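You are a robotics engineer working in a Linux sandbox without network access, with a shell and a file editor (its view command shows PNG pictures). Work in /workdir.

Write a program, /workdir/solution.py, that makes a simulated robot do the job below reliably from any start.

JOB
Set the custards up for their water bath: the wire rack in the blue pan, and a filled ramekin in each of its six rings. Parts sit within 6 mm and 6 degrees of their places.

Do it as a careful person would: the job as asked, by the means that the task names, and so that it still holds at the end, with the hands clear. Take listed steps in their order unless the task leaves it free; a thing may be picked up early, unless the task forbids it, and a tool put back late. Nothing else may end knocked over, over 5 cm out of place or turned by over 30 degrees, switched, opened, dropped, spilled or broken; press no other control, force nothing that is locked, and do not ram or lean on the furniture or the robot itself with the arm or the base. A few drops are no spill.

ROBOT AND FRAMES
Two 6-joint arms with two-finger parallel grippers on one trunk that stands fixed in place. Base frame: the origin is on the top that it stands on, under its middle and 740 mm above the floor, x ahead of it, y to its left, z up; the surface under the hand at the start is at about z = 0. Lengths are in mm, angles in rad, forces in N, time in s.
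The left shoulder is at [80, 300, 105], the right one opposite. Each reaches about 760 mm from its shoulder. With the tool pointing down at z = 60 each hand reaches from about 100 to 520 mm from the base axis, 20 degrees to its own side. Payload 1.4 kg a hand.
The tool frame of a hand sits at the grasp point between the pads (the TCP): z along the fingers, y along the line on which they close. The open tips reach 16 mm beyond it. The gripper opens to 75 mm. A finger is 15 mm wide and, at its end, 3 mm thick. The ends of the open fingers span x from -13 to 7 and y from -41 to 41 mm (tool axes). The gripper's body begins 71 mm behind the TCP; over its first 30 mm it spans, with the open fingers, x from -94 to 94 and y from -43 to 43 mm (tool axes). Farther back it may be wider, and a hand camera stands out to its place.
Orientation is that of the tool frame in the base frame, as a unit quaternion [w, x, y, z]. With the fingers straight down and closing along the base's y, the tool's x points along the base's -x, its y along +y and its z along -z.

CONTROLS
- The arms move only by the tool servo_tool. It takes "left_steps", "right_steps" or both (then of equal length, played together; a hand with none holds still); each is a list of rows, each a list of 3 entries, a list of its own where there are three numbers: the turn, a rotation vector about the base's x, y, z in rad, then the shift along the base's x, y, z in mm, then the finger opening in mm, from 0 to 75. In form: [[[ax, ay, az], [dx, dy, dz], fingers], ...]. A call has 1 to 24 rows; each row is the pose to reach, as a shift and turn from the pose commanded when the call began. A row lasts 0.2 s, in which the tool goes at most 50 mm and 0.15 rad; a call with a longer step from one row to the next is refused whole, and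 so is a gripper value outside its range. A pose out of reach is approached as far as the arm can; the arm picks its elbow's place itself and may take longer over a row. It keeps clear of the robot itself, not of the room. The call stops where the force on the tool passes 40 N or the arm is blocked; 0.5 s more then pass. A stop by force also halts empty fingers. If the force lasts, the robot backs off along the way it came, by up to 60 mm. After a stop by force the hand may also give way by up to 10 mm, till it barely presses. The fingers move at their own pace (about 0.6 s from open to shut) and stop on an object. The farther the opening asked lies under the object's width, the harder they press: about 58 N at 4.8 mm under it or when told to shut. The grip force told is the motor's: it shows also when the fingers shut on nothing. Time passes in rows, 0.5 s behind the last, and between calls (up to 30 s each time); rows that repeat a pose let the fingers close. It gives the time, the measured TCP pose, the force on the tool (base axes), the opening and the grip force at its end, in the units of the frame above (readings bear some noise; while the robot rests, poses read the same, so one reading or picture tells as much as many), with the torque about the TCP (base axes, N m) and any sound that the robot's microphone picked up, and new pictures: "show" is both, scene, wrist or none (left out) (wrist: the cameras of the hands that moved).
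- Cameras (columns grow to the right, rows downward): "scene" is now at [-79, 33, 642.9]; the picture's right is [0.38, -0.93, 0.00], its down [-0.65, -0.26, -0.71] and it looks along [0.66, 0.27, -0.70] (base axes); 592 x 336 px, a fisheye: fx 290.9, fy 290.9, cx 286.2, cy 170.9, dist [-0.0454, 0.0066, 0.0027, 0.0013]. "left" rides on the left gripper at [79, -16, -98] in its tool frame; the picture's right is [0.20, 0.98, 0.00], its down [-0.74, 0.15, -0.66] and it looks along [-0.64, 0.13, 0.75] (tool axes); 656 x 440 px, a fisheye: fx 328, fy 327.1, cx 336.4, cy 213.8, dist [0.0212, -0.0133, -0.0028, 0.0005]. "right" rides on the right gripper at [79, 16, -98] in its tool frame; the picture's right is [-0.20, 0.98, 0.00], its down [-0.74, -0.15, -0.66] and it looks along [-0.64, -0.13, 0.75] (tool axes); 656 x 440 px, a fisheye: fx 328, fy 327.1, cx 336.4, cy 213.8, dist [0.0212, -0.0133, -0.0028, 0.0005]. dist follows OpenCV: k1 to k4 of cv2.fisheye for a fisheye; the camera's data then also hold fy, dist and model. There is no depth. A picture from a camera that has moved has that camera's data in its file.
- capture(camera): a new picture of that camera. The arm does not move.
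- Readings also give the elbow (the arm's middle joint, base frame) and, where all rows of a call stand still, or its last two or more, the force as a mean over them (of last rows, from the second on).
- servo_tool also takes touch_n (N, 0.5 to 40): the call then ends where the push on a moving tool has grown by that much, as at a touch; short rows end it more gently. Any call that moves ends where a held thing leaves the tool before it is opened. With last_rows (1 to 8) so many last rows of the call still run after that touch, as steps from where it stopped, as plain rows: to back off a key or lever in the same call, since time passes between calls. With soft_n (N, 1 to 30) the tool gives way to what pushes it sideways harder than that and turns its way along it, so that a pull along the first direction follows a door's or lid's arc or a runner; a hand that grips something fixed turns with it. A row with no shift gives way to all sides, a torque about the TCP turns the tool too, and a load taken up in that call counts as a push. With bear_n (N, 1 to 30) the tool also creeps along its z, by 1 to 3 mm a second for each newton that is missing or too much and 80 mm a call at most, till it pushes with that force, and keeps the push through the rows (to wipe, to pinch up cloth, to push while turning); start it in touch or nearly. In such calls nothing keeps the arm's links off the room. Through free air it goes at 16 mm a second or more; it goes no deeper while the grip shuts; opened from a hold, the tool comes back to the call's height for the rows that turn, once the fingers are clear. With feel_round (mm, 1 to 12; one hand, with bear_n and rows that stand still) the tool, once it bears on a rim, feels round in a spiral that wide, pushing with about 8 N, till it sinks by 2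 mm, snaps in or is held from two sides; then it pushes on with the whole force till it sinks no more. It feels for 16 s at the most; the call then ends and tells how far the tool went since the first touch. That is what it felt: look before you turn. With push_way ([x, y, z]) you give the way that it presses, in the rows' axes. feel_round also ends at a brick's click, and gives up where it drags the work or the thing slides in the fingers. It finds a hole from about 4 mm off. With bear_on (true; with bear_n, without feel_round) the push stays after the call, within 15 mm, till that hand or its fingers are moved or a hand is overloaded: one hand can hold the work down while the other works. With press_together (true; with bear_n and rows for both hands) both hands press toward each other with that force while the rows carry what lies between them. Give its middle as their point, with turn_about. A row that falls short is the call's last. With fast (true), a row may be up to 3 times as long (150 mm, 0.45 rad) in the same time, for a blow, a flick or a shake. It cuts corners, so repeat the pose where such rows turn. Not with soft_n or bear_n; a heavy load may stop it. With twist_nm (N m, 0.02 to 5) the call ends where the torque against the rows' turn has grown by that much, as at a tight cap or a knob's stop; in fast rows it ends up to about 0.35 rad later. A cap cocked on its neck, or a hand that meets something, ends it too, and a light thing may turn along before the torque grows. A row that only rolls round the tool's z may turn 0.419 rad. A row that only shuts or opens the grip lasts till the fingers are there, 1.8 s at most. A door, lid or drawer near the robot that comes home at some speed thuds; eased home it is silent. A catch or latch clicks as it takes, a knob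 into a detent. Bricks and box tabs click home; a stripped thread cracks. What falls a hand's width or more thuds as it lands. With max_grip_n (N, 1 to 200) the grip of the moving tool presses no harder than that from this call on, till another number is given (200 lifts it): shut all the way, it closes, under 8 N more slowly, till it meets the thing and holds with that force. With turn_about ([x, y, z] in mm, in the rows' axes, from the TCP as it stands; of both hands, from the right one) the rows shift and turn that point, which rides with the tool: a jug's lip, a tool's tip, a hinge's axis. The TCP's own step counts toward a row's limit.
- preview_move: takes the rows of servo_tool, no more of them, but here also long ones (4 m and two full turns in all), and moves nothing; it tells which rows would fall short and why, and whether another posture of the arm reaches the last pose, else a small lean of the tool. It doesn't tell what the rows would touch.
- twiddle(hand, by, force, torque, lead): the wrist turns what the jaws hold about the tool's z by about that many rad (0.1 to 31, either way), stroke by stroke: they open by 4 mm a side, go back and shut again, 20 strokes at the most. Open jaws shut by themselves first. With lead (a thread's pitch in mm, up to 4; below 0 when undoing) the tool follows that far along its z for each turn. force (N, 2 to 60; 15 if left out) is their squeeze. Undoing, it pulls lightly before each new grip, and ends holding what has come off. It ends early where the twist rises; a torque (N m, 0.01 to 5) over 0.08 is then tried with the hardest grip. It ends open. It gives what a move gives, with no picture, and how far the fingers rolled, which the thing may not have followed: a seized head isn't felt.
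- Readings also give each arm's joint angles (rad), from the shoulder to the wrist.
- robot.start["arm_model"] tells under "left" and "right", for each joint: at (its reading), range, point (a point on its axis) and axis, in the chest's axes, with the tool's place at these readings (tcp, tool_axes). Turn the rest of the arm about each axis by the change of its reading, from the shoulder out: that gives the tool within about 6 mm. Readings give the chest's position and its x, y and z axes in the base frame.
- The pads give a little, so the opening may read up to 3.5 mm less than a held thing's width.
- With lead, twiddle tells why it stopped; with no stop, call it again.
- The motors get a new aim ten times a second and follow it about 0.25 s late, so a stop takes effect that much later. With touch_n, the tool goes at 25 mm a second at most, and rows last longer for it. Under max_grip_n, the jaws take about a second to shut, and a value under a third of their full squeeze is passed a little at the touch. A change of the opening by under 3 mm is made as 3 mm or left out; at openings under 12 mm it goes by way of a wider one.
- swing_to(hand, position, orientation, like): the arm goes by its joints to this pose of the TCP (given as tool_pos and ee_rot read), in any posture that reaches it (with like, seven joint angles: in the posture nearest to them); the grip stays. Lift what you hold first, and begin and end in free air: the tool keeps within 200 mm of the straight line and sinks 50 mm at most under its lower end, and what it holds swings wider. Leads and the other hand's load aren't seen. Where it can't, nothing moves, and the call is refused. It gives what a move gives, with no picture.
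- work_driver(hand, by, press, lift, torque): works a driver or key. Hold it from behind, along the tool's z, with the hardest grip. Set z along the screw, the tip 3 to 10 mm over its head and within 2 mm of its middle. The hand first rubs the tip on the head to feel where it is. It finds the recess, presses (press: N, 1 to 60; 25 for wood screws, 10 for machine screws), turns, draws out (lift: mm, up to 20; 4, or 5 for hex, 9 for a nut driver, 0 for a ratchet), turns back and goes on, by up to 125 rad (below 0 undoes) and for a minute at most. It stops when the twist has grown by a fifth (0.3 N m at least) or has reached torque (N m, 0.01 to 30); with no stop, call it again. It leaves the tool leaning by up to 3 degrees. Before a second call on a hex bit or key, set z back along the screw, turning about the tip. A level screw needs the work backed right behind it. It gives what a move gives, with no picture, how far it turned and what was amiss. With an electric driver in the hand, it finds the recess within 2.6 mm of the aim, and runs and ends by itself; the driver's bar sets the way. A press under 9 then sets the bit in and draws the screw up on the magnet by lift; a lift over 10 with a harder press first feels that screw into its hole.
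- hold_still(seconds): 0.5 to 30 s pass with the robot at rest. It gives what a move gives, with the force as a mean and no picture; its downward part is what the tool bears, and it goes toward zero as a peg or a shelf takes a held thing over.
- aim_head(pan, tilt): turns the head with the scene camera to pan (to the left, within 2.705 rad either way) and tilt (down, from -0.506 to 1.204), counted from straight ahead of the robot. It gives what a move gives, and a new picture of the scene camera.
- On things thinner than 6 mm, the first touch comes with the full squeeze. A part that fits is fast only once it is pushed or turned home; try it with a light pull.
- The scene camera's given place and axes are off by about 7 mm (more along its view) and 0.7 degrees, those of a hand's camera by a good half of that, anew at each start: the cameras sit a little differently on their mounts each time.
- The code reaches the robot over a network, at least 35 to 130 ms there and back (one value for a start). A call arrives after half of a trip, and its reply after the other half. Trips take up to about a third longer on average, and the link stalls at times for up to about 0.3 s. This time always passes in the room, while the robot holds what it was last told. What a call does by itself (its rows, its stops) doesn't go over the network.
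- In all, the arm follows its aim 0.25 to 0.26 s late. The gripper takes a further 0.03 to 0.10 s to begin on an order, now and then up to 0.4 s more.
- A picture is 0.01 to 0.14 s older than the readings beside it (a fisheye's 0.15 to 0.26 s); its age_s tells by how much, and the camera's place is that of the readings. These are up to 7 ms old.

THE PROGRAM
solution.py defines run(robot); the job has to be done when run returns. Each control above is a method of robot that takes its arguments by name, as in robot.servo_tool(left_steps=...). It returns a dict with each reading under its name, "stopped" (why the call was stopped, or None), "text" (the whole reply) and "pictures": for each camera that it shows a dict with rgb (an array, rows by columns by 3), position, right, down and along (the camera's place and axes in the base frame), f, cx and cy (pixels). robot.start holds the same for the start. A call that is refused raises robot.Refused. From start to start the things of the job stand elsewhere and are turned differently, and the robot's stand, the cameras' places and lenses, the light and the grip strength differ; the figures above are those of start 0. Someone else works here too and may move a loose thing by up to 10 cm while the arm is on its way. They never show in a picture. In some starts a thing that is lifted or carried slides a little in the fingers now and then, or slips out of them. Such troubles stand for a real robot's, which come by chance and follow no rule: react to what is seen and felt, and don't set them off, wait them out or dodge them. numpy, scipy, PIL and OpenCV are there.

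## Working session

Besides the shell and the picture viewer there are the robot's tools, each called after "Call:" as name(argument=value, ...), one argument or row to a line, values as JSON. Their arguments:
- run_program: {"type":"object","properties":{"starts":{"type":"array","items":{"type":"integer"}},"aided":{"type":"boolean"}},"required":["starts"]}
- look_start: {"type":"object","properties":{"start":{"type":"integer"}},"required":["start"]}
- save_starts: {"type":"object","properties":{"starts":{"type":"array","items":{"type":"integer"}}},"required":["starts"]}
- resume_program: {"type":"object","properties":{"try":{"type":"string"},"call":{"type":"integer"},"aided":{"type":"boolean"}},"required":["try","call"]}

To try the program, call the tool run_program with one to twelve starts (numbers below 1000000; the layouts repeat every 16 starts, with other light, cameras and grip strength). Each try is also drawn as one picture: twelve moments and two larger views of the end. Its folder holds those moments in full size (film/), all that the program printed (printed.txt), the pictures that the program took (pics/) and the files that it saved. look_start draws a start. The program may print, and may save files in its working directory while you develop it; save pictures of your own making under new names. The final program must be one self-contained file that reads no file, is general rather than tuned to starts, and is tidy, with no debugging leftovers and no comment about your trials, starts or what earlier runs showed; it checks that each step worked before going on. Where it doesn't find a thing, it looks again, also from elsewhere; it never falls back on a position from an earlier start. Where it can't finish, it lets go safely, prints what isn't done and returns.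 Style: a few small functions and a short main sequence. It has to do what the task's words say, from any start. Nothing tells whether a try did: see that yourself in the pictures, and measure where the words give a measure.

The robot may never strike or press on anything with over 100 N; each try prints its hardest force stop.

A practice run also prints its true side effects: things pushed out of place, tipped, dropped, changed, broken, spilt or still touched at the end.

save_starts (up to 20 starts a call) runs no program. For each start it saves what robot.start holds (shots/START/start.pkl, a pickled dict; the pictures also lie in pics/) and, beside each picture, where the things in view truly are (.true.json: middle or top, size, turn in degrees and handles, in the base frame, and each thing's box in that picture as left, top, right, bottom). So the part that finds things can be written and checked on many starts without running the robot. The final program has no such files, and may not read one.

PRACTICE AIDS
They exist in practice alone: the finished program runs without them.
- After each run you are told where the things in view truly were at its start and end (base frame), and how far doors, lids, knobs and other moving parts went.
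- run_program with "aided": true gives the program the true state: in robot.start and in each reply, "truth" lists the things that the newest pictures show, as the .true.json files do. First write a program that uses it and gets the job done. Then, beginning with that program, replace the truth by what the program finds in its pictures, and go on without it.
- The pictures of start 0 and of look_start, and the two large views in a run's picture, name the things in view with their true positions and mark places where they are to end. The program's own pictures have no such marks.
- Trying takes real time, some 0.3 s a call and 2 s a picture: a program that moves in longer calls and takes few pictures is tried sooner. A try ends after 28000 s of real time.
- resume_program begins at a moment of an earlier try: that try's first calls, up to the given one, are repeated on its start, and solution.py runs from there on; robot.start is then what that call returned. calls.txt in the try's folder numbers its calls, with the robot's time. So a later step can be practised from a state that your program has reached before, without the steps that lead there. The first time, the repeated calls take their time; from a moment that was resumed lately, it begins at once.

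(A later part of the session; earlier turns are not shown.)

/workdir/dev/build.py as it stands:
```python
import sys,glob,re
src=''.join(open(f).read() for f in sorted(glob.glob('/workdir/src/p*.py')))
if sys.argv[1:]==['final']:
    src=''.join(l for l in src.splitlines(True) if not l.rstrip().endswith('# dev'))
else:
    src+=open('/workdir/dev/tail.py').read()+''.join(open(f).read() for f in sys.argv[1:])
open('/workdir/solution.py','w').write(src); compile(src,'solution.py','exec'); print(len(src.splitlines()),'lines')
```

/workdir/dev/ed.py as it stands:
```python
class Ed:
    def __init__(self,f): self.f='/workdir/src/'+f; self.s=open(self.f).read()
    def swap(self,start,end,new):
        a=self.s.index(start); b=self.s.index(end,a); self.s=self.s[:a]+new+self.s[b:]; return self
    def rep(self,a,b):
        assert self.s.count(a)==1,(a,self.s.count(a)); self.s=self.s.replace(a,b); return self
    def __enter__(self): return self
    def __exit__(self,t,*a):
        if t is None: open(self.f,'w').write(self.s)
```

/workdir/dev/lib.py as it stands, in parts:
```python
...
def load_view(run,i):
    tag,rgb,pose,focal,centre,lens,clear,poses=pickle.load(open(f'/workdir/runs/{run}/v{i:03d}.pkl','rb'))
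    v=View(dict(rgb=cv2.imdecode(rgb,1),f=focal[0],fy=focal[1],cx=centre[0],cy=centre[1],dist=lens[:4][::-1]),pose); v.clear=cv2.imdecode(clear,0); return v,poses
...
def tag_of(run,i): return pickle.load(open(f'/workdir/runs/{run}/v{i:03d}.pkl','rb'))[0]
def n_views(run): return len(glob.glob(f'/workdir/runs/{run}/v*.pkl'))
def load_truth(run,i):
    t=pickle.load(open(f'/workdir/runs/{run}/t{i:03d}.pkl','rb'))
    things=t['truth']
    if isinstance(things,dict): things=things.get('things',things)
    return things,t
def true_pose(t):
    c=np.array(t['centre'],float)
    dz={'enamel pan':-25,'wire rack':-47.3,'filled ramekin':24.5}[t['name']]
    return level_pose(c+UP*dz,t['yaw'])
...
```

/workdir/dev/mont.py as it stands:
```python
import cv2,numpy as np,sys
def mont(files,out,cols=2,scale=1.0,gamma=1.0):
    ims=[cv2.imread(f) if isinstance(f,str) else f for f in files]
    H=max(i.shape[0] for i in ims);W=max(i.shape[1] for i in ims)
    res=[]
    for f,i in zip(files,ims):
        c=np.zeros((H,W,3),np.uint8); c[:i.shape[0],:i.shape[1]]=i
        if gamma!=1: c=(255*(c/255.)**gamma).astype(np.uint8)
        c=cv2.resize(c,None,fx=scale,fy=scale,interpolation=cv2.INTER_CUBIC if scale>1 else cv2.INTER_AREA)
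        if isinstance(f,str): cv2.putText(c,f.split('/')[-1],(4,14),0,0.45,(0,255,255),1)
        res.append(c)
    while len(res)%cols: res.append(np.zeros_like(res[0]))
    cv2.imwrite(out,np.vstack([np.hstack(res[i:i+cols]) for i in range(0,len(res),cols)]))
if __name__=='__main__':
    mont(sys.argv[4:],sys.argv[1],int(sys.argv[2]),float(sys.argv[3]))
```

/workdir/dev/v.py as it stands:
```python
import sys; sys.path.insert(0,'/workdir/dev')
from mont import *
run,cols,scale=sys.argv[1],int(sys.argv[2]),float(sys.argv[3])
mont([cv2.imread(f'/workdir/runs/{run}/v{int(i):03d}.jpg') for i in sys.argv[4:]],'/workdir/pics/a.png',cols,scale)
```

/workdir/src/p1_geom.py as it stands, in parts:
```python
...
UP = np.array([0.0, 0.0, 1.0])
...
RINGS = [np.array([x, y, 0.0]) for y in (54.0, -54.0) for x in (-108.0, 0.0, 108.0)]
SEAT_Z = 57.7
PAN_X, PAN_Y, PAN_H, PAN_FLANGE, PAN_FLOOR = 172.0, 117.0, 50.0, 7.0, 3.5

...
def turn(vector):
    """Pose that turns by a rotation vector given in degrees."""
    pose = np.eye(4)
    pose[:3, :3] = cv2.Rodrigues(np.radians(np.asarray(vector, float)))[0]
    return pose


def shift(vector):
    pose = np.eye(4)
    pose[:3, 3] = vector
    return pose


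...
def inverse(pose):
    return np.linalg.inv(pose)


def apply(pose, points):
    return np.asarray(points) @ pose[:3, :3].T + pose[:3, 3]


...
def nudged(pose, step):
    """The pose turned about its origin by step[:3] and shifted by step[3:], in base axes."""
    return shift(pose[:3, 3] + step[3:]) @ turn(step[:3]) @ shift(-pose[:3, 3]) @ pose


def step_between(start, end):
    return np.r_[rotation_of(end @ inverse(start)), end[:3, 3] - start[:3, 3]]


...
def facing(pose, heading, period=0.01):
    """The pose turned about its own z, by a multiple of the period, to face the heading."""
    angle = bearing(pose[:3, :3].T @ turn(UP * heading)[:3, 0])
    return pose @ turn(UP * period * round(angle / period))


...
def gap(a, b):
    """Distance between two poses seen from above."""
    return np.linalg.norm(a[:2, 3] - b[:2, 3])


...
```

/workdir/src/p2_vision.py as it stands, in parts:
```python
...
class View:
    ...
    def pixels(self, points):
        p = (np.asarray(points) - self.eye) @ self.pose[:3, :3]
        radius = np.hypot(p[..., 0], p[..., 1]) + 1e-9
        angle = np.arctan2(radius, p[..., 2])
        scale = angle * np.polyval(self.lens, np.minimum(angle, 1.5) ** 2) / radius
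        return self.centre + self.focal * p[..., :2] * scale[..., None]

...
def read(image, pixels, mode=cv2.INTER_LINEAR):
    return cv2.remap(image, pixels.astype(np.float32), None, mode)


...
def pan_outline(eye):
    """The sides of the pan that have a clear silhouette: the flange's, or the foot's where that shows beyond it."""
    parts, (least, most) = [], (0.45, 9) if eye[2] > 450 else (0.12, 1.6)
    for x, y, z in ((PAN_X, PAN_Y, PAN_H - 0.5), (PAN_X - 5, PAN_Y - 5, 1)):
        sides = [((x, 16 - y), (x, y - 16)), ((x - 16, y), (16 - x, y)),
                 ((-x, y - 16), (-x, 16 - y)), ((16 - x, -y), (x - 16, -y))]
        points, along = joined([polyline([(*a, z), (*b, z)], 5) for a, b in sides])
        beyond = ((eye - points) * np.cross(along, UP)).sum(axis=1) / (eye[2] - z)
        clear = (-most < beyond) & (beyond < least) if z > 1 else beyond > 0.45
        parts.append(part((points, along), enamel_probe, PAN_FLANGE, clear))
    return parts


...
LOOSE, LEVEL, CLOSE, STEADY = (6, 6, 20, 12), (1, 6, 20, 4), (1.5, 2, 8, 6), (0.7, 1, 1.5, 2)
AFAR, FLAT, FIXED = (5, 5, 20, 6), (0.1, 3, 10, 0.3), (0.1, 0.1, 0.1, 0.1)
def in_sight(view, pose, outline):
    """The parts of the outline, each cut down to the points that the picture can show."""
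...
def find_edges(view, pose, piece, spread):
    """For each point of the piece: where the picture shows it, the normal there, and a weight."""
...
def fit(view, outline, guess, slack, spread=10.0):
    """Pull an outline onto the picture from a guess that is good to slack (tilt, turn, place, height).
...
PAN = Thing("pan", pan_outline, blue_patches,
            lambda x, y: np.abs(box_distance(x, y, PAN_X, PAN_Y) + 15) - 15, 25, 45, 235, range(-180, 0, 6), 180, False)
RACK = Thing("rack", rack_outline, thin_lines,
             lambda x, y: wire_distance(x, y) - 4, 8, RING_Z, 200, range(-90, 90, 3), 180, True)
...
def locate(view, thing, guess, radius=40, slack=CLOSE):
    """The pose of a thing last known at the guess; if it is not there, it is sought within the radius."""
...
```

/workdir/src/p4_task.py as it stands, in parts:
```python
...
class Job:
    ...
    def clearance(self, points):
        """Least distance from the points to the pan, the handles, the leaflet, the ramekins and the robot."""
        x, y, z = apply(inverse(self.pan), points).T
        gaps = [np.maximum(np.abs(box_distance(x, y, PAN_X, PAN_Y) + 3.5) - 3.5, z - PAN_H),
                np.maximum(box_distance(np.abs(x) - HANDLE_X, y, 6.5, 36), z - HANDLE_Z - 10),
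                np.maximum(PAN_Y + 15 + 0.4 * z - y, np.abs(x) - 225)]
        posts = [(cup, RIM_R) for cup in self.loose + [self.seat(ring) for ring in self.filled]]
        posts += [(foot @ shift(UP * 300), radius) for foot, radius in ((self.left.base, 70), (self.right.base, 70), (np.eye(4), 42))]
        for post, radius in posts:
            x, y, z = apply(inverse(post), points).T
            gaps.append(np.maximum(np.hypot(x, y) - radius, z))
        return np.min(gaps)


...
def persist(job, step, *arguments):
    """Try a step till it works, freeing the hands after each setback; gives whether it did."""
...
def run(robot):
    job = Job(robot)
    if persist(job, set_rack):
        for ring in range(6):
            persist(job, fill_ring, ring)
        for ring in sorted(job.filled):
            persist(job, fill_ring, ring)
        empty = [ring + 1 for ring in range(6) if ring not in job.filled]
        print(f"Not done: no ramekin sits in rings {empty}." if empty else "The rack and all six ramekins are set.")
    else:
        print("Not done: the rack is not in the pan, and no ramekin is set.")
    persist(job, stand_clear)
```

```bash
cd /workdir && cat > dev/t48.py <<'E'
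exec(open('/workdir/dev/lib.py').read())
note=lambda *a:None
np.set_printoptions(precision=2)
rows=[]
for run in sorted(glob.glob('runs/01[89]*')+glob.glob('runs/02[23]*')):
    run=run[5:]; L=open(f'runs/{run}/log.txt').read().split('\n')
    for k,l in enumerate(L):
        if l.startswith('RACK MISS') or (l.startswith('learn left') and ' 2' in l):
            i=int([x for x in L[:k] if x.startswith('  snap')][-1].split()[1])
            v,(P,)=load_view(run,i); th,_=load_truth(run,i)
            try: T,R=[facing([true_pose(t) for t in th if t['name']==n][0],-90,180) for n in ('enamel pan','wire rack')]
            except: continue
            if gap(T,R)>20: continue
            P=facing(P,-90,180); d=step_between(R,T); pan=nudged(P,d)
            f=fit(v,pan_outline,pan,(0.01,3,0.01,0.01),3); pan=f.pose
            eye=apply(inverse(pan),v.eye)
            for p in in_sight(v,pan,pan_outline):
                pts,found,n,w=find_edges(v,pan,p,3)
                px=v.pixels(apply(pan,pts)); g=((v.pixels(apply(pan,pts+p.outward))-px)*n).sum(1)
                res=((found-px)*n).sum(1)/g; b=((eye-pts)*p.outward).sum(1)/(eye[2]-pts[:,2])
                for side,o in enumerate(([1,0],[0,1],[-1,0],[0,-1])):
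                    m=(p.outward[:,:2]@o>.9)&(w>.5)&(pts[:,2]>10)
                    if m.sum()>8: rows.append((side,np.median(b[m]),np.median(res[m])))
r=np.array(rows)
for s in range(4):
    for lo in np.arange(-1.6,.2,.3):
        m=(r[:,0]==s)&(r[:,1]>=lo)&(r[:,1]<lo+.3)
        if m.sum()>3: print(s,round(r[m,1].mean(),2),m.sum(),round(r[m,2].mean(),2),round(r[m,2].std(),2))
E
OMP_NUM_THREADS=1 python3 dev/t48.py
```

```text
0 -1.41 17 0.93 0.41
0 -0.81 73 0.91 0.32
0 -0.69 5 1.15 0.27
1 -1.37 54 -0.14 0.85
1 -1.21 44 -0.02 0.65
2 -1.04 39 0.95 0.36
2 -0.97 39 0.83 0.32
2 -0.45 13 0.71 1.01
3 0.01 54 0.59 0.38
```

```bash
cd /workdir && sed -e "s/ or (l.startswith('learn left') and ' 2' in l)//" dev/t48.py > /tmp/t.py && OMP_NUM_THREADS=1 python3 /tmp/t.py; sed -e "s/l.startswith('RACK MISS') or //" dev/t48.py > /tmp/t.py && OMP_NUM_THREADS=1 python3 /tmp/t.py;  python3 dev/v.py 023_start11 2 1 15 16
```

```text
0 -0.8 38 0.96 0.28
1 -1.36 34 -0.24 0.76
1 -1.29 4 -0.36 0.21
2 -1.04 17 0.87 0.34
2 -0.98 21 0.83 0.32
3 0.09 16 0.29 0.2
0 -1.41 17 0.93 0.41
0 -0.82 35 0.86 0.35
0 -0.69 5 1.15 0.27
1 -1.4 20 0.03 0.95
1 -1.2 40 0.02 0.67
2 -1.04 22 1.01 0.37
2 -0.96 18 0.83 0.31
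2 -0.45 13 0.71 1.01
3 -0.03 38 0.72 0.36
```

View /workdir/pics/a.png

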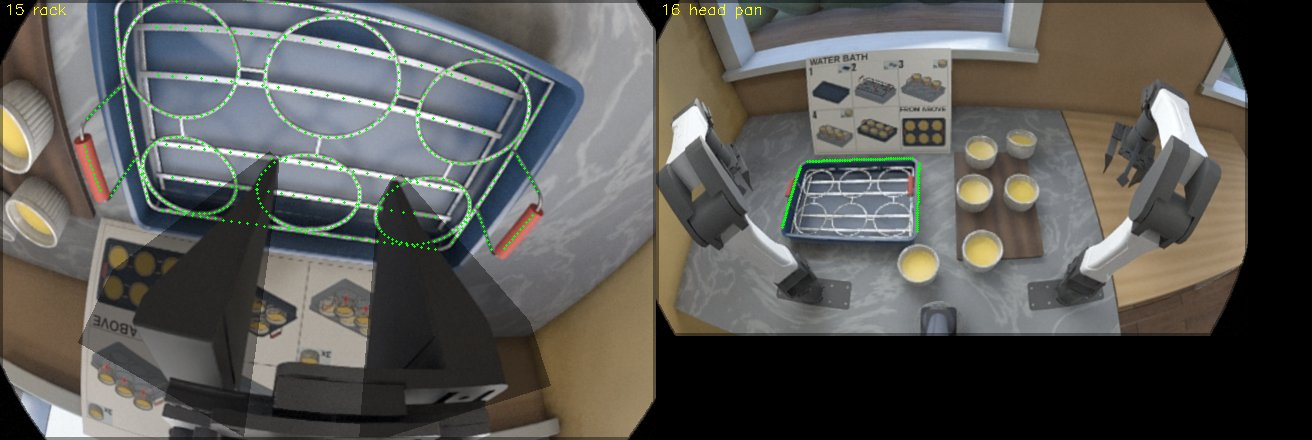

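```bash
cd /workdir && cat > dev/t49.py <<'E'
exec(open('/workdir/dev/lib.py').read())
note=lambda *a:None
np.set_printoptions(precision=2)
cases=[];close=[]
for run in sorted(glob.glob('runs/01[89]*')+glob.glob('runs/02[23]*')):
    run=run[5:]; L=open(f'runs/{run}/log.txt').read().split('\n')
    for k,l in enumerate(L):
        if l.startswith('RACK MISS') or l.startswith('pan '):
            i=int([x for x in L[:k] if x.startswith('  snap')][-1].split()[1])
            v,(P,)=load_view(run,i); th,_=load_truth(run,i)
            if l[0]=='p':
                if v.eye[2]<215 and run[:2]=='02': close.append((v,P,load_view(run,i-1)))
                continue
            T,R=[facing([true_pose(t) for t in th if t['name']==n][0],-90,180) for n in ('enamel pan','wire rack')]
            cases.append((v,facing(P,-90,180),step_between(T,R)[2:5]))
for PAN_X,PAN_Y,PAN_H in ((172,117,50),(173,118,50),(173,117.3,50),(173,118,49),(173,117.5,49.5)):
    e=[]
    for v,P,d in cases:
        pan=fit(v,pan_outline,P@shift(UP*-PAN_FLOOR),FLAT,6); e.append(step_between(pan.pose,P)[2:5]-d)
    c=[]
    for v,P,(v0,(P0,)) in close:
        f0=fit(v0,pan_outline,P0,LEVEL,4); c.append(step_between(P,fit(v,pan_outline,f0.pose,(0.5,1,6,2),6).pose)[3:])
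    print(PAN_X,PAN_Y,PAN_H,np.mean(e,0),np.std(e,0),'close shift',np.mean(c,0))
E
OMP_NUM_THREADS=1 python3 dev/t49.py
```

```text
172 117 50 [0.08 1.22 0.35] [0.5  0.76 0.33] close shift [ 5.36 -6.09  0.09]
173 118 50 [0.17 1.09 0.13] [0.5  0.81 0.31] close shift [ 5.94 -6.12 -1.03]
173 117.3 50 [0.07 1.05 0.09] [0.48 0.71 0.32] close shift [ 5.44 -5.54 -0.39]
173 118 49 [0.13 0.57 0.23] [0.51 0.71 0.33] close shift [ 5.96 -6.12 -0.02]
173 117.5 49.5 [0.08 0.81 0.14] [0.49 0.72 0.32] close shift [ 5.59 -5.7  -0.07]
```

```bash
cd /workdir && cat > /tmp/e7.py <<'E'
exec(open('/workdir/dev/ed.py').read())
with Ed('p1_geom.py') as e:
    e.rep('172.0, 117.0, 50.0, 7.0, 3.5','173.0, 118.0, 50.0, 8.0, 3.5')
with Ed('p2_vision.py') as e:
    e.rep('(PAN_X, PAN_Y, PAN_H - 0.5)','(PAN_X, PAN_Y, PAN_H - 1.5)')
with Ed('p4_task.py') as e:
    e.rep('''        posts += [(foot @ shift(UP * 300), radius) for foot, radius in ((self.left.base, 70), (self.right.base, 70), (np.eye(4), 42))]
''','''        posts += [(foot @ shift(UP * 300), 70) for foot in (self.left.base, self.right.base, np.eye(4))]
''')
E
python3 /tmp/e7.py; cat > dev/t50.py <<'E'
exec(open('/workdir/dev/lib.py').read())
note=lambda *a:None
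np.set_printoptions(precision=1)
rng=np.random.default_rng(0); res={}
for run in sys.argv[1:]:
    for i in range(n_views(run)-1):
        if tag_of(run,i)=='rack' and tag_of(run,i+1)=='seated':
            v,(R,)=load_view(run,i); th,t=load_truth(run,i)
            cups=[true_pose(x) for x in th if x['name']=='filled ramekin']
            full={k for k,r in enumerate(RINGS) if any(np.linalg.norm((inverse(R)@c)[:3,3]-r-UP*SEAT_Z)<12 for c in cups)}
            a=rng.uniform(0,6.28); d=rng.uniform(30,100); g=shift([d*np.cos(a),d*np.sin(a),0])@R@turn(UP*rng.normal()*4)
            B=RACK._replace(outline=partial(bath_outline,full),may_tilt=False)
            def tr(f):
                try: P=f(); return 'ok' if gap(P,R)<5 else 'WRONG'
                except Trouble: return 'none'
            r1=tr(lambda:locate(v,B,g,130))
            r2=tr(lambda:locate(v,B,shift(UP*PAN_FLOOR)@locate(v,PAN,shift(UP*-PAN_FLOOR)@g,130,LEVEL)))
            res.setdefault(len(full),[]).append(r1+'/'+r2)
from collections import Counter
for k in sorted(res): print(k,dict(Counter(res[k])))
E
OMP_NUM_THREADS=1 python3 dev/t50.py 023_start8 023_start9 023_start11 023_start13 023_start15
```

```text
0 {'ok/ok': 7, 'ok/WRONG': 1}
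1 {'ok/ok': 9, 'ok/WRONG': 1}
2 {'ok/WRONG': 2, 'ok/ok': 9}
3 {'ok/ok': 9, 'ok/none': 1}
4 {'ok/ok': 10}
5 {'ok/ok': 10}
6 {'ok/ok': 30, 'WRONG/ok': 1, 'none/ok': 4}
```

```bash
cd /workdir && cat > /tmp/e8.py <<'E'
exec(open('/workdir/dev/ed.py').read())
with Ed('p4_task.py') as e:
    e.rep('''        for ring in range(6):
            persist(job, fill_ring, ring)
        for ring in sorted(job.filled):
            persist(job, fill_ring, ring)
''','''        for ring in list(range(6)) * 2:   # the second round checks each ring once more
            persist(job, fill_ring, ring)
''')
E
python3 /tmp/e8.py; python3 dev/build.py; df -h /workdir | tail -1; du -sh runs; grep -h -o "hand out of reach.*" runs/02[23]*/log.txt | grep -v "robot's body" | sed 's/row [0-9]*/row N/g' | cut -c1-130 | sort | uniq -c | sort -rn | head -5
```

```text
1226 lines
/dev/vda        252G  6.4G   75G   8% /
4.7G	runs
```

Call:
run_program(
  starts=[16,17,18,19,20,21,22,23,25,31],
  aided=true,
)

```text
start 16: the program ran to its end; ended at 980 s after 646 calls; force stops 0; side effects: none; picture: runs/024_start16/film.png
truly, at the start (base frame, mm): enamel pan middle [395.0, 216.0, 25.0], turned -91.0 degrees; wire rack middle [358.0, 568.0, 47.0], turned -3.0 degrees; filled ramekin middle [194.0, -211.0, 31.0], turned -54.0 degrees; filled ramekin middle [355.0, -171.0, 34.0], turned -76.0 degrees; filled ramekin middle [472.0, -189.0, 34.0], turned -53.0 degrees; filled ramekin middle [174.0, 28.0, 24.0], turned -96.0 degrees; filled ramekin middle [373.0, -53.0, 34.0], turned -7.0 degrees; filled ramekin middle [491.0, -72.0, 34.0], turned 16.0 degrees; ramekin board middle [364.0, -112.0, 5.0], turned -99.0 degrees; bath leaflet middle [623.0, 230.0, 133.0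], turned -90.0 degrees
truly, at the end (base frame, mm): enamel pan middle [395.0, 216.0, 25.0], turned -91.0 degrees; wire rack middle [396.0, 215.0, 51.0], turned -90.0 degrees; filled ramekin middle [450.0, 107.0, 37.0], turned 64.0 degrees; filled ramekin middle [343.0, 324.0, 37.0], turned 82.0 degrees; filled ramekin middle [341.0, 109.0, 37.0], turned 43.0 degrees; filled ramekin middle [450.0, 323.0, 37.0], turned -36.0 degrees; filled ramekin middle [451.0, 215.0, 37.0], turned 119.0 degrees; filled ramekin middle [342.0, 216.0, 37.0], turned 117.0 degrees; ramekin board middle [364.0, -112.0, 5.0], turned -99.0 degrees
Setback: the rack does not sit in the middle of the pan
Setback: cannot see the ramekin
The rack and all six ramekins are set.

start 17: the program ran to its end; ended at 1011 s after 676 calls; force stops 0; side effects: none; picture: runs/024_start17/film.png
truly, at the start (base frame, mm): enamel pan middle [376.0, 221.0, 25.0], turned -89.0 degrees; wire rack middle [354.0, 580.0, 47.0], turned -5.0 degrees; filled ramekin middle [211.0, -231.0, 24.0], turned -176.0 degrees; filled ramekin middle [345.0, -165.0, 34.0], turned -75.0 degrees; filled ramekin middle [537.0, -241.0, 29.0], turned 157.0 degrees; filled ramekin middle [178.0, 101.0, 24.0], turned 7.0 degrees; filled ramekin middle [361.0, -47.0, 34.0], turned -6.0 degrees; filled ramekin middle [479.0, -64.0, 34.0], turned 17.0 degrees; ramekin board middle [353.0, -106.0, 5.0], turned -98.0 degrees; bath leaflet middle [623.0, 230.0, 133.0], turned -90.0 degrees
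truly, at the end (base frame, mm): enamel pan middle [404.0, 271.0, 25.0], turned -89.0 degrees; wire rack middle [402.0, 268.0, 51.0], turned -90.0 degrees; filled ramekin middle [459.0, 162.0, 37.0], turned -49.0 degrees; filled ramekin middle [348.0, 376.0, 37.0], turned 122.0 degrees; filled ramekin middle [349.0, 160.0, 37.0], turned -78.0 degrees; filled ramekin middle [457.0, 378.0, 37.0], turned 72.0 degrees; filled ramekin middle [457.0, 270.0, 37.0], turned -134.0 degrees; filled ramekin middle [349.0, 267.0, 37.0], turned 110.0 degrees; ramekin board middle [353.0, -106.0, 5.0], turned -98.0 degrees
Setback: stopped in row 8 (right hand): the held thing left the tool; the commanded pose is now the measured one
The rack and all six ramekins are set.

start 18: the program ran to its end; ended at 1061 s after 662 calls; force stops 0; side effects: none; picture: runs/024_start18/film.png
truly, at the start (base frame, mm): enamel pan middle [369.0, 240.0, 25.0], turned -88.0 degrees; wire rack middle [353.0, 549.0, 47.0], turned 0.0 degrees; filled ramekin middle [165.0, -206.0, 30.0], turned 12.0 degrees; filled ramekin middle [326.0, -152.0, 34.0], turned -75.0 degrees; filled ramekin middle [468.0, -247.0, 30.0], turned 55.0 degrees; filled ramekin middle [188.0, 108.0, 24.0], turned -96.0 degrees; filled ramekin middle [344.0, -35.0, 34.0], turned -6.0 degrees; filled ramekin middle [528.0, -106.0, 30.0], turned -141.0 degrees; bath leaflet middle [630.0, 223.0, 133.0], turned -89.0 degrees; ramekin board middle [335.0, -93.0, 5.0], turned -98.0 degrees
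truly, at the end (base frame, mm): enamel pan middle [369.0, 240.0, 25.0], turned -88.0 degrees; wire rack middle [368.0, 238.0, 51.0], turned 92.0 degrees; filled ramekin middle [425.0, 131.0, 37.0], turned 33.0 degrees; filled ramekin middle [311.0, 344.0, 37.0], turned 52.0 degrees; filled ramekin middle [314.0, 236.0, 37.0], turned 179.0 degrees; filled ramekin middle [420.0, 347.0, 37.0], turned -30.0 degrees; filled ramekin middle [422.0, 239.0, 37.0], turned 48.0 degrees; filled ramekin middle [317.0, 130.0, 37.0], turned -53.0 degrees; ramekin board middle [335.0, -93.0, 5.0], turned -98.0 degrees
Setback: stopped in row 10 (left hand): the held thing left the tool; the commanded pose is now the measured one
Setback: cannot find the rack
Setback: cannot see the rack
Setback: cannot see the rack
Setback: the hand cannot get at the ramekin
The rack and all six ramekins are set.

start 19: the program ran to its end; ended at 950 s after 626 calls; force stops 0; side effects: none; picture: runs/024_start19/film.png
truly, at the start (base frame, mm): enamel pan middle [370.0, 217.0, 25.0], turned -89.0 degrees; wire rack middle [341.0, 539.0, 47.0], turned 5.0 degrees; filled ramekin middle [227.0, -235.0, 30.0], turned -98.0 degrees; filled ramekin middle [338.0, -238.0, 30.0], turned 91.0 degrees; filled ramekin middle [509.0, -221.0, 34.0], turned 65.0 degrees; filled ramekin middle [242.0, -38.0, 34.0], turned -25.0 degrees; filled ramekin middle [360.0, -47.0, 34.0], turned -2.0 degrees; filled ramekin middle [479.0, -55.0, 34.0], turned 21.0 degrees; ramekin board middle [356.0, -106.0, 5.0], turned -94.0 degrees; bath leaflet middle [623.0, 230.0, 133.0], turned -90.0 degrees
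truly, at the end (base frame, mm): enamel pan middle [370.0, 217.0, 25.0], turned -89.0 degrees; wire rack middle [370.0, 215.0, 51.0], turned -89.0 degrees; filled ramekin middle [317.0, 322.0, 37.0], turned 3.0 degrees; filled ramekin middle [317.0, 214.0, 37.0], turned -161.0 degrees; filled ramekin middle [320.0, 106.0, 37.0], turned 159.0 degrees; filled ramekin middle [423.0, 323.0, 37.0], turned 44.0 degrees; filled ramekin middle [426.0, 215.0, 37.0], turned 70.0 degrees; filled ramekin middle [427.0, 108.0, 37.0], turned 119.0 degrees; ramekin board middle [356.0, -106.0, 5.0], turned -94.0 degrees
Setback: stopped in row 6 (left hand): the held thing left the tool; the commanded pose is now the measured one
Setback: the ramekin has been moved
The rack and all six ramekins are set.

start 20: the program ran to its end; ended at 1005 s after 649 calls; force stops 0; side effects: none; picture: runs/024_start20/film.png
truly, at the start (base frame, mm): enamel pan middle [389.0, 224.0, 25.0], turned -90.0 degrees; wire rack middle [344.0, 558.0, 47.0], turned 5.0 degrees; filled ramekin middle [181.0, -256.0, 24.0], turned 100.0 degrees; filled ramekin middle [385.0, -153.0, 34.0], turned -1.0 degrees; filled ramekin middle [539.0, -187.0, 30.0], turned 67.0 degrees; filled ramekin middle [126.0, 8.0, 24.0], turned 7.0 degrees; filled ramekin middle [337.0, -42.0, 34.0], turned 4.0 degrees; filled ramekin middle [494.0, -64.0, 34.0], turned 174.0 degrees; ramekin board middle [339.0, -102.0, 5.0], turned -88.0 degrees; bath leaflet middle [627.0, 212.0, 133.0], turned -91.0 degrees
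truly, at the end (base frame, mm): enamel pan middle [389.0, 224.0, 25.0], turned -90.0 degrees; wire rack middle [387.0, 222.0, 51.0], turned -90.0 degrees; filled ramekin middle [334.0, 331.0, 37.0], turned -145.0 degrees; filled ramekin middle [442.0, 116.0, 37.0], turned 69.0 degrees; filled ramekin middle [332.0, 115.0, 37.0], turned -168.0 degrees; filled ramekin middle [442.0, 328.0, 37.0], turned 163.0 degrees; filled ramekin middle [442.0, 221.0, 37.0], turned 59.0 degrees; filled ramekin middle [333.0, 223.0, 37.0], turned -39.0 degrees; ramekin board middle [339.0, -102.0, 5.0], turned -88.0 degrees
Setback: the rack does not sit in the middle of the pan
Setback: the rack does not sit in the middle of the pan
Setback: cannot see the ramekin
The rack and all six ramekins are set.

start 21: the program crashed; ended at 416 s after 260 calls; force stops 0; side effects: none; picture: runs/024_start21/film.png
truly, at the start (base frame, mm): enamel pan middle [391.0, 242.0, 25.0], turned -89.0 degrees; wire rack middle [344.0, 550.0, 47.0], turned 1.0 degrees; filled ramekin middle [191.0, -228.0, 30.0], turned -33.0 degrees; filled ramekin middle [354.0, -242.0, 30.0], turned -84.0 degrees; filled ramekin middle [542.0, -225.0, 31.0], turned 31.0 degrees; filled ramekin middle [233.0, -8.0, 34.0], turned -95.0 degrees; filled ramekin middle [371.0, -46.0, 34.0], turned 0.0 degrees; filled ramekin middle [490.0, -50.0, 34.0], turned 23.0 degrees; ramekin board middle [369.0, -105.0, 5.0], turned -92.0 degrees; bath leaflet middle [628.0, 245.0, 133.0], turned -91.0 degrees
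truly, at the end (base frame, mm): enamel pan middle [391.0, 242.0, 25.0], turned -89.0 degrees; wire rack middle [390.0, 240.0, 51.0], turned -89.0 degrees; filled ramekin middle [191.0, -228.0, 30.0], turned -33.0 degrees; filled ramekin middle [353.0, -242.0, 30.0], turned -84.0 degrees; filled ramekin middle [542.0, -225.0, 31.0], turned 31.0 degrees; filled ramekin middle [440.0, 349.0, 37.0], turned -25.0 degrees; filled ramekin middle [443.0, 239.0, 37.0], turned 69.0 degrees; filled ramekin middle [490.0, -50.0, 34.0], turned 23.0 degrees; ramekin board middle [369.0, -105.0, 5.0], turned -92.0 degrees; bath leaflet middle [628.0, 245.0, 133.0], turned -91.0 degrees
Setback: the rack does not sit in the middle of the pan
Setback: a thing lies out of reach
Setback: a thing lies out of reach
Setback: a thing lies out of reach
Setback: a thing lies out of reach
Setback: a thing lies out of reach
Setback: a thing lies out of reach
too many setbacks

start 22: the program ran to its end; ended at 915 s after 599 calls; force stops 0; side effects: none; picture: runs/024_start22/film.png
truly, at the start (base frame, mm): enamel pan middle [391.0, 218.0, 25.0], turned -90.0 degrees; wire rack middle [346.0, 577.0, 47.0], turned -5.0 degrees; filled ramekin middle [249.0, -154.0, 34.0], turned -90.0 degrees; filled ramekin middle [368.0, -154.0, 34.0], turned -67.0 degrees; filled ramekin middle [496.0, -234.0, 29.0], turned 12.0 degrees; filled ramekin middle [173.0, 19.0, 29.0], turned -34.0 degrees; filled ramekin middle [368.0, -36.0, 34.0], turned 2.0 degrees; filled ramekin middle [487.0, -36.0, 34.0], turned 25.0 degrees; bath leaflet middle [623.0, 230.0, 133.0], turned -90.0 degrees; ramekin board middle [368.0, -95.0, 5.0], turned -90.0 degrees
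truly, at the end (base frame, mm): enamel pan middle [391.0, 218.0, 25.0], turned -90.0 degrees; wire rack middle [389.0, 216.0, 51.0], turned -90.0 degrees; filled ramekin middle [444.0, 107.0, 37.0], turned 66.0 degrees; filled ramekin middle [334.0, 217.0, 37.0], turned 21.0 degrees; filled ramekin middle [334.0, 108.0, 37.0], turned 112.0 degrees; filled ramekin middle [443.0, 325.0, 37.0], turned 99.0 degrees; filled ramekin middle [443.0, 217.0, 37.0], turned 64.0 degrees; filled ramekin middle [334.0, 323.0, 37.0], turned -143.0 degrees; ramekin board middle [368.0, -95.0, 5.0], turned -90.0 degrees
Setback: the rack does not sit in the middle of the pan
The rack and all six ramekins are set.

start 23: the program ran to its end; ended at 912 s after 608 calls; force stops 0; side effects: none; picture: runs/024_start23/film.png
truly, at the start (base frame, mm): enamel pan middle [329.0, 200.0, 25.0], turned -87.0 degrees; wire rack middle [328.0, 522.0, 47.0], turned 3.0 degrees; filled ramekin middle [210.0, -229.0, 34.0], turned 158.0 degrees; filled ramekin middle [343.0, -223.0, 34.0], turned 165.0 degrees; filled ramekin middle [465.0, -261.0, 34.0], turned -111.0 degrees; filled ramekin middle [227.0, -79.0, 34.0], turned -28.0 degrees; filled ramekin middle [345.0, -93.0, 34.0], turned -5.0 degrees; filled ramekin middle [463.0, -107.0, 34.0], turned 18.0 degrees; ramekin board middle [338.0, -152.0, 5.0], turned -97.0 degrees; bath leaflet middle [573.0, 180.0, 133.0], turned -90.0 degrees
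truly, at the end (base frame, mm): enamel pan middle [329.0, 200.0, 25.0], turned -87.0 degrees; wire rack middle [328.0, 199.0, 51.0], turned -87.0 degrees; filled ramekin middle [388.0, 94.0, 37.0], turned -153.0 degrees; filled ramekin middle [275.0, 196.0, 37.0], turned -119.0 degrees; filled ramekin middle [279.0, 90.0, 37.0], turned -26.0 degrees; filled ramekin middle [377.0, 310.0, 37.0], turned 41.0 degrees; filled ramekin middle [381.0, 202.0, 37.0], turned 64.0 degrees; filled ramekin middle [269.0, 304.0, 37.0], turned -151.0 degrees; ramekin board middle [338.0, -152.0, 5.0], turned -97.0 degrees; bath leaflet middle [573.0, 180.0, 133.0], turned -90.0 degrees
Setback: stopped in row 7 (left hand): the held thing left the tool; the commanded pose is now the measured one
The rack and all six ramekins are set.

start 25: the program ran to its end; ended at 827 s after 556 calls; force stops 0; side effects: none; picture: runs/024_start25/film.png
truly, at the start (base frame, mm): enamel pan middle [386.0, 235.0, 25.0], turned -86.0 degrees; wire rack middle [414.0, 566.0, 47.0], turned 0.0 degrees; filled ramekin middle [154.0, -203.0, 31.0], turned -103.0 degrees; filled ramekin middle [292.0, -192.0, 34.0], turned -127.0 degrees; filled ramekin middle [480.0, -151.0, 34.0], turned -6.0 degrees; filled ramekin middle [129.0, 4.0, 29.0], turned -28.0 degrees; filled ramekin middle [329.0, -27.0, 34.0], turned 4.0 degrees; filled ramekin middle [447.0, -22.0, 34.0], turned 27.0 degrees; bath leaflet middle [623.0, 230.0, 133.0], turned -90.0 degrees; ramekin board middle [331.0, -86.0, 5.0], turned -88.0 degrees
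truly, at the end (base frame, mm): enamel pan middle [386.0, 235.0, 25.0], turned -86.0 degrees; wire rack middle [388.0, 232.0, 51.0], turned -85.0 degrees; filled ramekin middle [452.0, 128.0, 37.0], turned -6.0 degrees; filled ramekin middle [335.0, 227.0, 37.0], turned -23.0 degrees; filled ramekin middle [346.0, 119.0, 37.0], turned 96.0 degrees; filled ramekin middle [435.0, 344.0, 37.0], turned 147.0 degrees; filled ramekin middle [444.0, 237.0, 37.0], turned 46.0 degrees; filled ramekin middle [326.0, 335.0, 37.0], turned -178.0 degrees; ramekin board middle [331.0, -86.0, 5.0], turned -88.0 degrees
Setback: the rack does not sit in the middle of the pan
The rack and all six ramekins are set.

start 31: the program ran to its end; ended at 919 s after 597 calls; force stops 0; side effects: none; picture: runs/024_start31/film.png
truly, at the start (base frame, mm): enamel pan middle [377.0, 248.0, 25.0], turned -92.0 degrees; wire rack middle [370.0, 565.0, 47.0], turned 2.0 degrees; filled ramekin middle [228.0, -181.0, 34.0], turned -84.0 degrees; filled ramekin middle [383.0, -180.0, 34.0], turned -66.0 degrees; filled ramekin middle [530.0, -181.0, 31.0], turned -84.0 degrees; filled ramekin middle [123.0, -24.0, 24.0], turned 88.0 degrees; filled ramekin middle [333.0, -49.0, 34.0], turned 8.0 degrees; filled ramekin middle [451.0, -36.0, 34.0], turned 31.0 degrees; ramekin board middle [340.0, -108.0, 5.0], turned -84.0 degrees; bath leaflet middle [627.0, 219.0, 133.0], turned -89.0 degrees
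truly, at the end (base frame, mm): enamel pan middle [377.0, 248.0, 25.0], turned -92.0 degrees; wire rack middle [378.0, 246.0, 51.0], turned -92.0 degrees; filled ramekin middle [430.0, 136.0, 37.0], turned 64.0 degrees; filled ramekin middle [325.0, 248.0, 37.0], turned 22.0 degrees; filled ramekin middle [320.0, 140.0, 37.0], turned 23.0 degrees; filled ramekin middle [436.0, 352.0, 37.0], turned -92.0 degrees; filled ramekin middle [432.0, 244.0, 37.0], turned 54.0 degrees; filled ramekin middle [330.0, 355.0, 37.0], turned -120.0 degrees; ramekin board middle [340.0, -108.0, 5.0], turned -84.0 degrees
Setback: stopped in row 6 (left hand): the held thing left the tool; the commanded pose is now the measured one
Setback: stopped in row 5 (left hand): the held thing left the tool; the commanded pose is now the measured one
The rack and all six ramekins are set.
```

```bash
cd /workdir; wc -l src/*.py; cat src/p1_geom.py src/p3_arm.py
```

```text
  126 src/p1_geom.py
  386 src/p2_vision.py
  174 src/p3_arm.py
  487 src/p4_task.py
 1173 total
"""Set the wire rack in the blue pan, then a filled ramekin in each of its six rings.

The head camera tells roughly where things are. Every grasp and every setting down is
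steered by the hand's camera, which fits outline models of the things to its pictures.
Lengths are in mm, angles in degrees unless named otherwise; poses are 4 x 4 matrices.
"""
from collections import namedtuple
from functools import partial
from itertools import product

import cv2
import numpy as np
from scipy.optimize import least_squares
from scipy.spatial.transform import Rotation

UP = np.array([0.0, 0.0, 1.0])

# Ramekin: the origin is in the middle of its rim.
RIM_R, BEAD_R, CUP_H, TAPER = 44.2, 2.0, 49.0, 5.0
FOOT_R, FOOT_DEPTH, CUSTARD_R, CUSTARD_DEPTH = 40.7, 44.3, 35.9, 16.5
# Rack and pan: the origin is under the middle, x runs along the long side.
RING_R, RING_Z, BAR_Z, HANDLE_X, HANDLE_Z = 44.75, 28.3, 8.7, 156.0, 88.0
RINGS = [np.array([x, y, 0.0]) for y in (54.0, -54.0) for x in (-108.0, 0.0, 108.0)]
SEAT_Z = 57.7
PAN_X, PAN_Y, PAN_H, PAN_FLANGE, PAN_FLOOR = 173.0, 118.0, 50.0, 8.0, 3.5


# ---------------------------------------------------------------- geometry

def unit(v):
    return v / (np.linalg.norm(v, axis=-1, keepdims=True) + 1e-12)


def turn(vector):
    """Pose that turns by a rotation vector given in degrees."""
    pose = np.eye(4)
    pose[:3, :3] = cv2.Rodrigues(np.radians(np.asarray(vector, float)))[0]
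    return pose


def shift(vector):
    pose = np.eye(4)
    pose[:3, 3] = vector
    return pose


def frame(position, axes):
    pose = shift(position)
    pose[:3, :3] = Rotation.from_matrix(np.transpose(axes)).as_matrix()
    return pose


def inverse(pose):
    return np.linalg.inv(pose)


def apply(pose, points):
    return np.asarray(points) @ pose[:3, :3].T + pose[:3, 3]


def rotation_of(pose):
    return Rotation.from_matrix(pose[:3, :3]).as_rotvec(degrees=True)


def nudged(pose, step):
    """The pose turned about its origin by step[:3] and shifted by step[3:], in base axes."""
    return shift(pose[:3, 3] + step[3:]) @ turn(step[:3]) @ shift(-pose[:3, 3]) @ pose


def step_between(start, end):
    return np.r_[rotation_of(end @ inverse(start)), end[:3, 3] - start[:3, 3]]


def level_pose(position, yaw=0.0):
    return shift(position) @ turn(UP * yaw)


def bearing(vector):
    return np.degrees(np.arctan2(vector[1], vector[0]))


def heading_of(pose):
    return bearing(pose[:3, 0])


def facing(pose, heading, period=0.01):
    """The pose turned about its own z, by a multiple of the period, to face the heading."""
    angle = bearing(pose[:3, :3].T @ turn(UP * heading)[:3, 0])
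    return pose @ turn(UP * period * round(angle / period))


def levelled(pose, height):
    return level_pose([*pose[:2, 3], height], heading_of(pose))


def tilt_of(pose):
    return np.degrees(np.arccos(np.clip(pose[2, 2], -1, 1)))


def gap(a, b):
    """Distance between two poses seen from above."""
    return np.linalg.norm(a[:2, 3] - b[:2, 3])


def box_distance(x, y, half_x, half_y):
    return np.maximum(np.abs(x) - half_x, np.abs(y) - half_y)


def polyline(corners, spacing):
    """Points along a line through the corners, and its direction at each."""
    points, along = [], []
    for a, b in zip(np.array(corners[:-1], float), np.array(corners[1:], float)):
        n = max(1, round(np.linalg.norm(b - a) / spacing))
        points.append(a + np.outer((np.arange(n) + 0.5) / n, b - a))
        along.append(np.tile(unit(b - a), (n, 1)))
    return np.vstack(points), np.vstack(along)


def circle(radius, centre, n=48):
    a = np.arange(n) * 2 * np.pi / n
    return radius * np.c_[np.cos(a), np.sin(a), 0 * a] + centre, np.c_[-np.sin(a), np.cos(a), 0 * a]


def joined(curves):
    return tuple(np.vstack(part) for part in zip(*curves))



# ---------------------------------------------------------------- the arms

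JOINTS = [0, 1, 3, 4, 5, 6]
POINTING_DOWN = turn([0, 180, 0])
MM_PER_DEGREE = np.array([3, 3, 3, 1, 1, 1])

# A thing seen in the tool frame, the true height of its origin if known, and whether
# it is the thing of the sighting before.
Sighting = namedtuple("Sighting", "joints pose height again")


class Arm:
    """One arm, its camera, and a running estimate of how far its joints' readings are off."""

    def __init__(self, robot, side):
        self.robot, self.side, self.reading = robot, side, robot.start
        model, chest = robot.start["arm_model"][side], robot.start["chest position"]
        self.rest, self.limits = (np.degrees(model[key])[JOINTS] for key in ("at", "range"))
        self.axes = unit(np.array(model["axis"])[JOINTS])
        self.points = np.array(model["point"])[JOINTS] + chest
        self.rest_tool = frame(np.add(model["tcp"], chest), model["tool_axes"])
        self.base = shift(self.points[0] * [1, 1, 0])
        self.errors = np.zeros(9)
        self.sightings = []
        self.opening = min(self.width, 75.0)
        self.held = np.eye(4)    # pose of what the hand holds, in the tool frame
        self.trail = []          # poses that it was taken to since it was grasped
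        self.mount = self.measure_mount(robot.start["pictures"][side])

    @property
    def joints(self):
        return np.degrees(self.reading[self.side + "_joint angles"])[JOINTS]

    @property
    def width(self):
        return self.reading[self.side + "_grip_width"]

    @property
    def holds(self):
        return self.opening == 0 and self.width > 1.5

    @property
    def tool(self):
        return self.true_tool(self.joints, self.errors)

    @property
    def load(self):
        """The pose of what the hand holds; of the tool, if it holds nothing."""
        return self.tool @ self.held

    def bearing_to(self, pose):
        return bearing(pose[:3, 3] - self.base[:3, 3])

    def chain(self, joints):
        """The tool's pose at these joint angles, and how it changes with each of them."""
        pose, points, axes = np.eye(4), [], []
        for point, axis, angle in zip(self.points, self.axes, joints - self.rest):
            points.append(apply(pose, point))
            axes.append(pose[:3, :3] @ axis)
            link = turn(axis * angle)
            link[:3, 3] = point - link[:3, :3] @ point
            pose = pose @ link
        pose = pose @ self.rest_tool
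        return pose, np.hstack([axes, np.radians(np.cross(axes, pose[:3, 3] - points))]).T

    def true_tool(self, joints, errors):
        return shift(errors[6:]) @ self.chain(joints + errors[:6])[0]

    def solve(self, pose, joints=None, margin=0.5):
        """Joint readings that bring the tool to the pose or near it, and the miss that is left."""
        if joints is None:
            joints = self.rest + np.eye(6)[0] * self.axes[0, 2] * self.bearing_to(pose)
        low, high = self.limits[:, 0] + margin, self.limits[:, 1] - margin
        for _ in range(25):
            reached, slope = self.chain(joints + self.errors[:6])
            miss = step_between(shift(self.errors[6:]) @ reached, pose) * MM_PER_DEGREE
            if np.linalg.norm(miss) < 0.05:
                break
            slope, damping = slope * MM_PER_DEGREE[:, None], 0.01 + 0.02 * np.linalg.norm(miss)
            for _ in range(2):
                step = np.linalg.solve(slope.T @ slope + damping * np.eye(6), slope.T @ miss)
                slope[:, np.where(step < 0, joints <= low, joints >= high)] = 0
            joints = np.clip(joints + step * min(1, 30 / (np.abs(step).max() + 1e-9)), low, high)
        return joints, np.linalg.norm(miss)

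    def reaches(self, pose, margin=3.0):
        return self.solve(pose, margin=margin)[1] < 0.5

    def measure_mount(self, picture):
        """The camera's pose in the tool frame, from where its picture shows the fingers."""
        view = View(picture)
        guesses = [shift(along * view.pose[:3, 2]) @ self.tool for along in (-12, -4, 4, 12)]
        fingers = best_fit(view, lambda eye: finger_outline(self.width), guesses, (0.3, 0.3, 15, 15), 4)
        return inverse(fingers.pose if fingers.match > 0.5 else self.tool) @ view.pose

    def look(self):
        """A picture from the hand, taken once the arm has come to rest."""
        before = self.tool  # dev
        self.reading = self.robot.hold_still(seconds=0.5)
        if np.abs(step_between(before, self.tool)).max() > 0.5: note("CREPT", step_between(before, self.tool))  # dev
        view = View(self.robot.capture(camera=self.side)["pictures"][self.side], self.tool @ self.mount)
        hide_fingers(view, self.tool, self.width)
        return view

    def learn(self, pose, height, again):
        """Refine the joints' errors from a level thing just seen; gives its corrected pose."""
        seen = inverse(self.tool) @ pose
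        self.sightings.append(Sighting(self.joints, seen, height, again))

        def misfit(errors):
            poses = [self.true_tool(s.joints, errors) @ s.pose for s in self.sightings]
            terms = [errors[:6] / [1.5, 1.5, 1.5, 3, 3, 3],
                     (self.true_tool(self.rest, errors) - self.rest_tool)[:3, 3] / 5]
            for s, now, before in zip(self.sightings, poses, poses[:1] + poses):
                terms.append(np.arcsinh(np.r_[np.degrees(now[:2, 2]) / 0.6, (now[2, 3] - s.height) / 2]))
                if s.again:
                    terms.append(np.arcsinh(step_between(before, now)[2:5] / [0.6, 2.5, 2.5]))
            return np.concatenate(terms)

        self.errors = least_squares(misfit, self.errors, max_nfev=30).x
        note("learn", self.side, self.errors, p6(self.tool @ seen))  # dev
        return self.tool @ seen

    def play(self, path):
        """Drive through these joint readings, a row each."""
        poses = [self.chain(joints)[0] for joints in [self.joints, *path]]
        for first in range(0, len(path), 24):
            steps = [step_between(poses[first], pose) for pose in poses[first + 1:first + 25]]
            rows = [[np.radians(s[:3]).tolist(), s[3:].tolist(), self.opening] for s in steps]
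            self.reading = self.robot.servo_tool(**{self.side + "_steps": rows})
            if self.reading["stopped"]:
                raise Trouble(self.reading["stopped"])

    def move(self, pose, pace=25.0):
        """Take the load straight to the pose, by at most pace mm a row."""
        start = self.load
        self.trail.append(start)
        step = step_between(start, pose)
        length = max(np.linalg.norm(step[3:]), np.linalg.norm(step[:3]) * 6)
        path = [self.joints]
        for share in eased(length / pace):
            path.append(self.solve(nudged(start, step * share) @ inverse(self.held), path[-1])[0])
        self.play(path[1:])

    def settle(self, pose, pace=15.0, within=2.0):
        """Move to the pose, then take up what the soft joints leave over; gives the step that is still missing."""
        self.move(pose, pace)
        for _ in range(3):
            miss = step_between(self.load, pose)
            if np.linalg.norm(miss * [2, 2, 2, 1, 1, 1]) < within:
                break
            self.move(nudged(self.load, 0.7 * miss))
        return step_between(self.load, pose)

    def swing(self, pose):
        """Take the empty hand to the pose by turning the joints evenly."""
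        start, end = self.joints, self.solve(pose)[0]
        probe = [self.chain(joints)[0] for joints in np.linspace(start, end, 9)]
        steps = np.array([step_between(a, b) for a, b in zip(probe, probe[1:])])
        rows = 8 * max(np.linalg.norm(steps[:, :3], axis=1).max() / 7.5, np.linalg.norm(steps[:, 3:], axis=1).max() / 44)
        self.play([start + (end - start) * share for share in eased(rows)])

    def set_fingers(self, opening):
        self.opening, self.held, self.trail = opening, np.eye(4), []
        self.play([self.joints] * 4)


def eased(rows):
    """Shares of a way, a row each, that start and end gently and never step over 1 / rows."""
    count = int(np.ceil(rows)) + 2
    steps = np.minimum(np.minimum(np.arange(count), np.arange(count)[::-1]) + 1, 3.0)
    return np.r_[np.cumsum(steps) / steps.sum(), 1.0]
```

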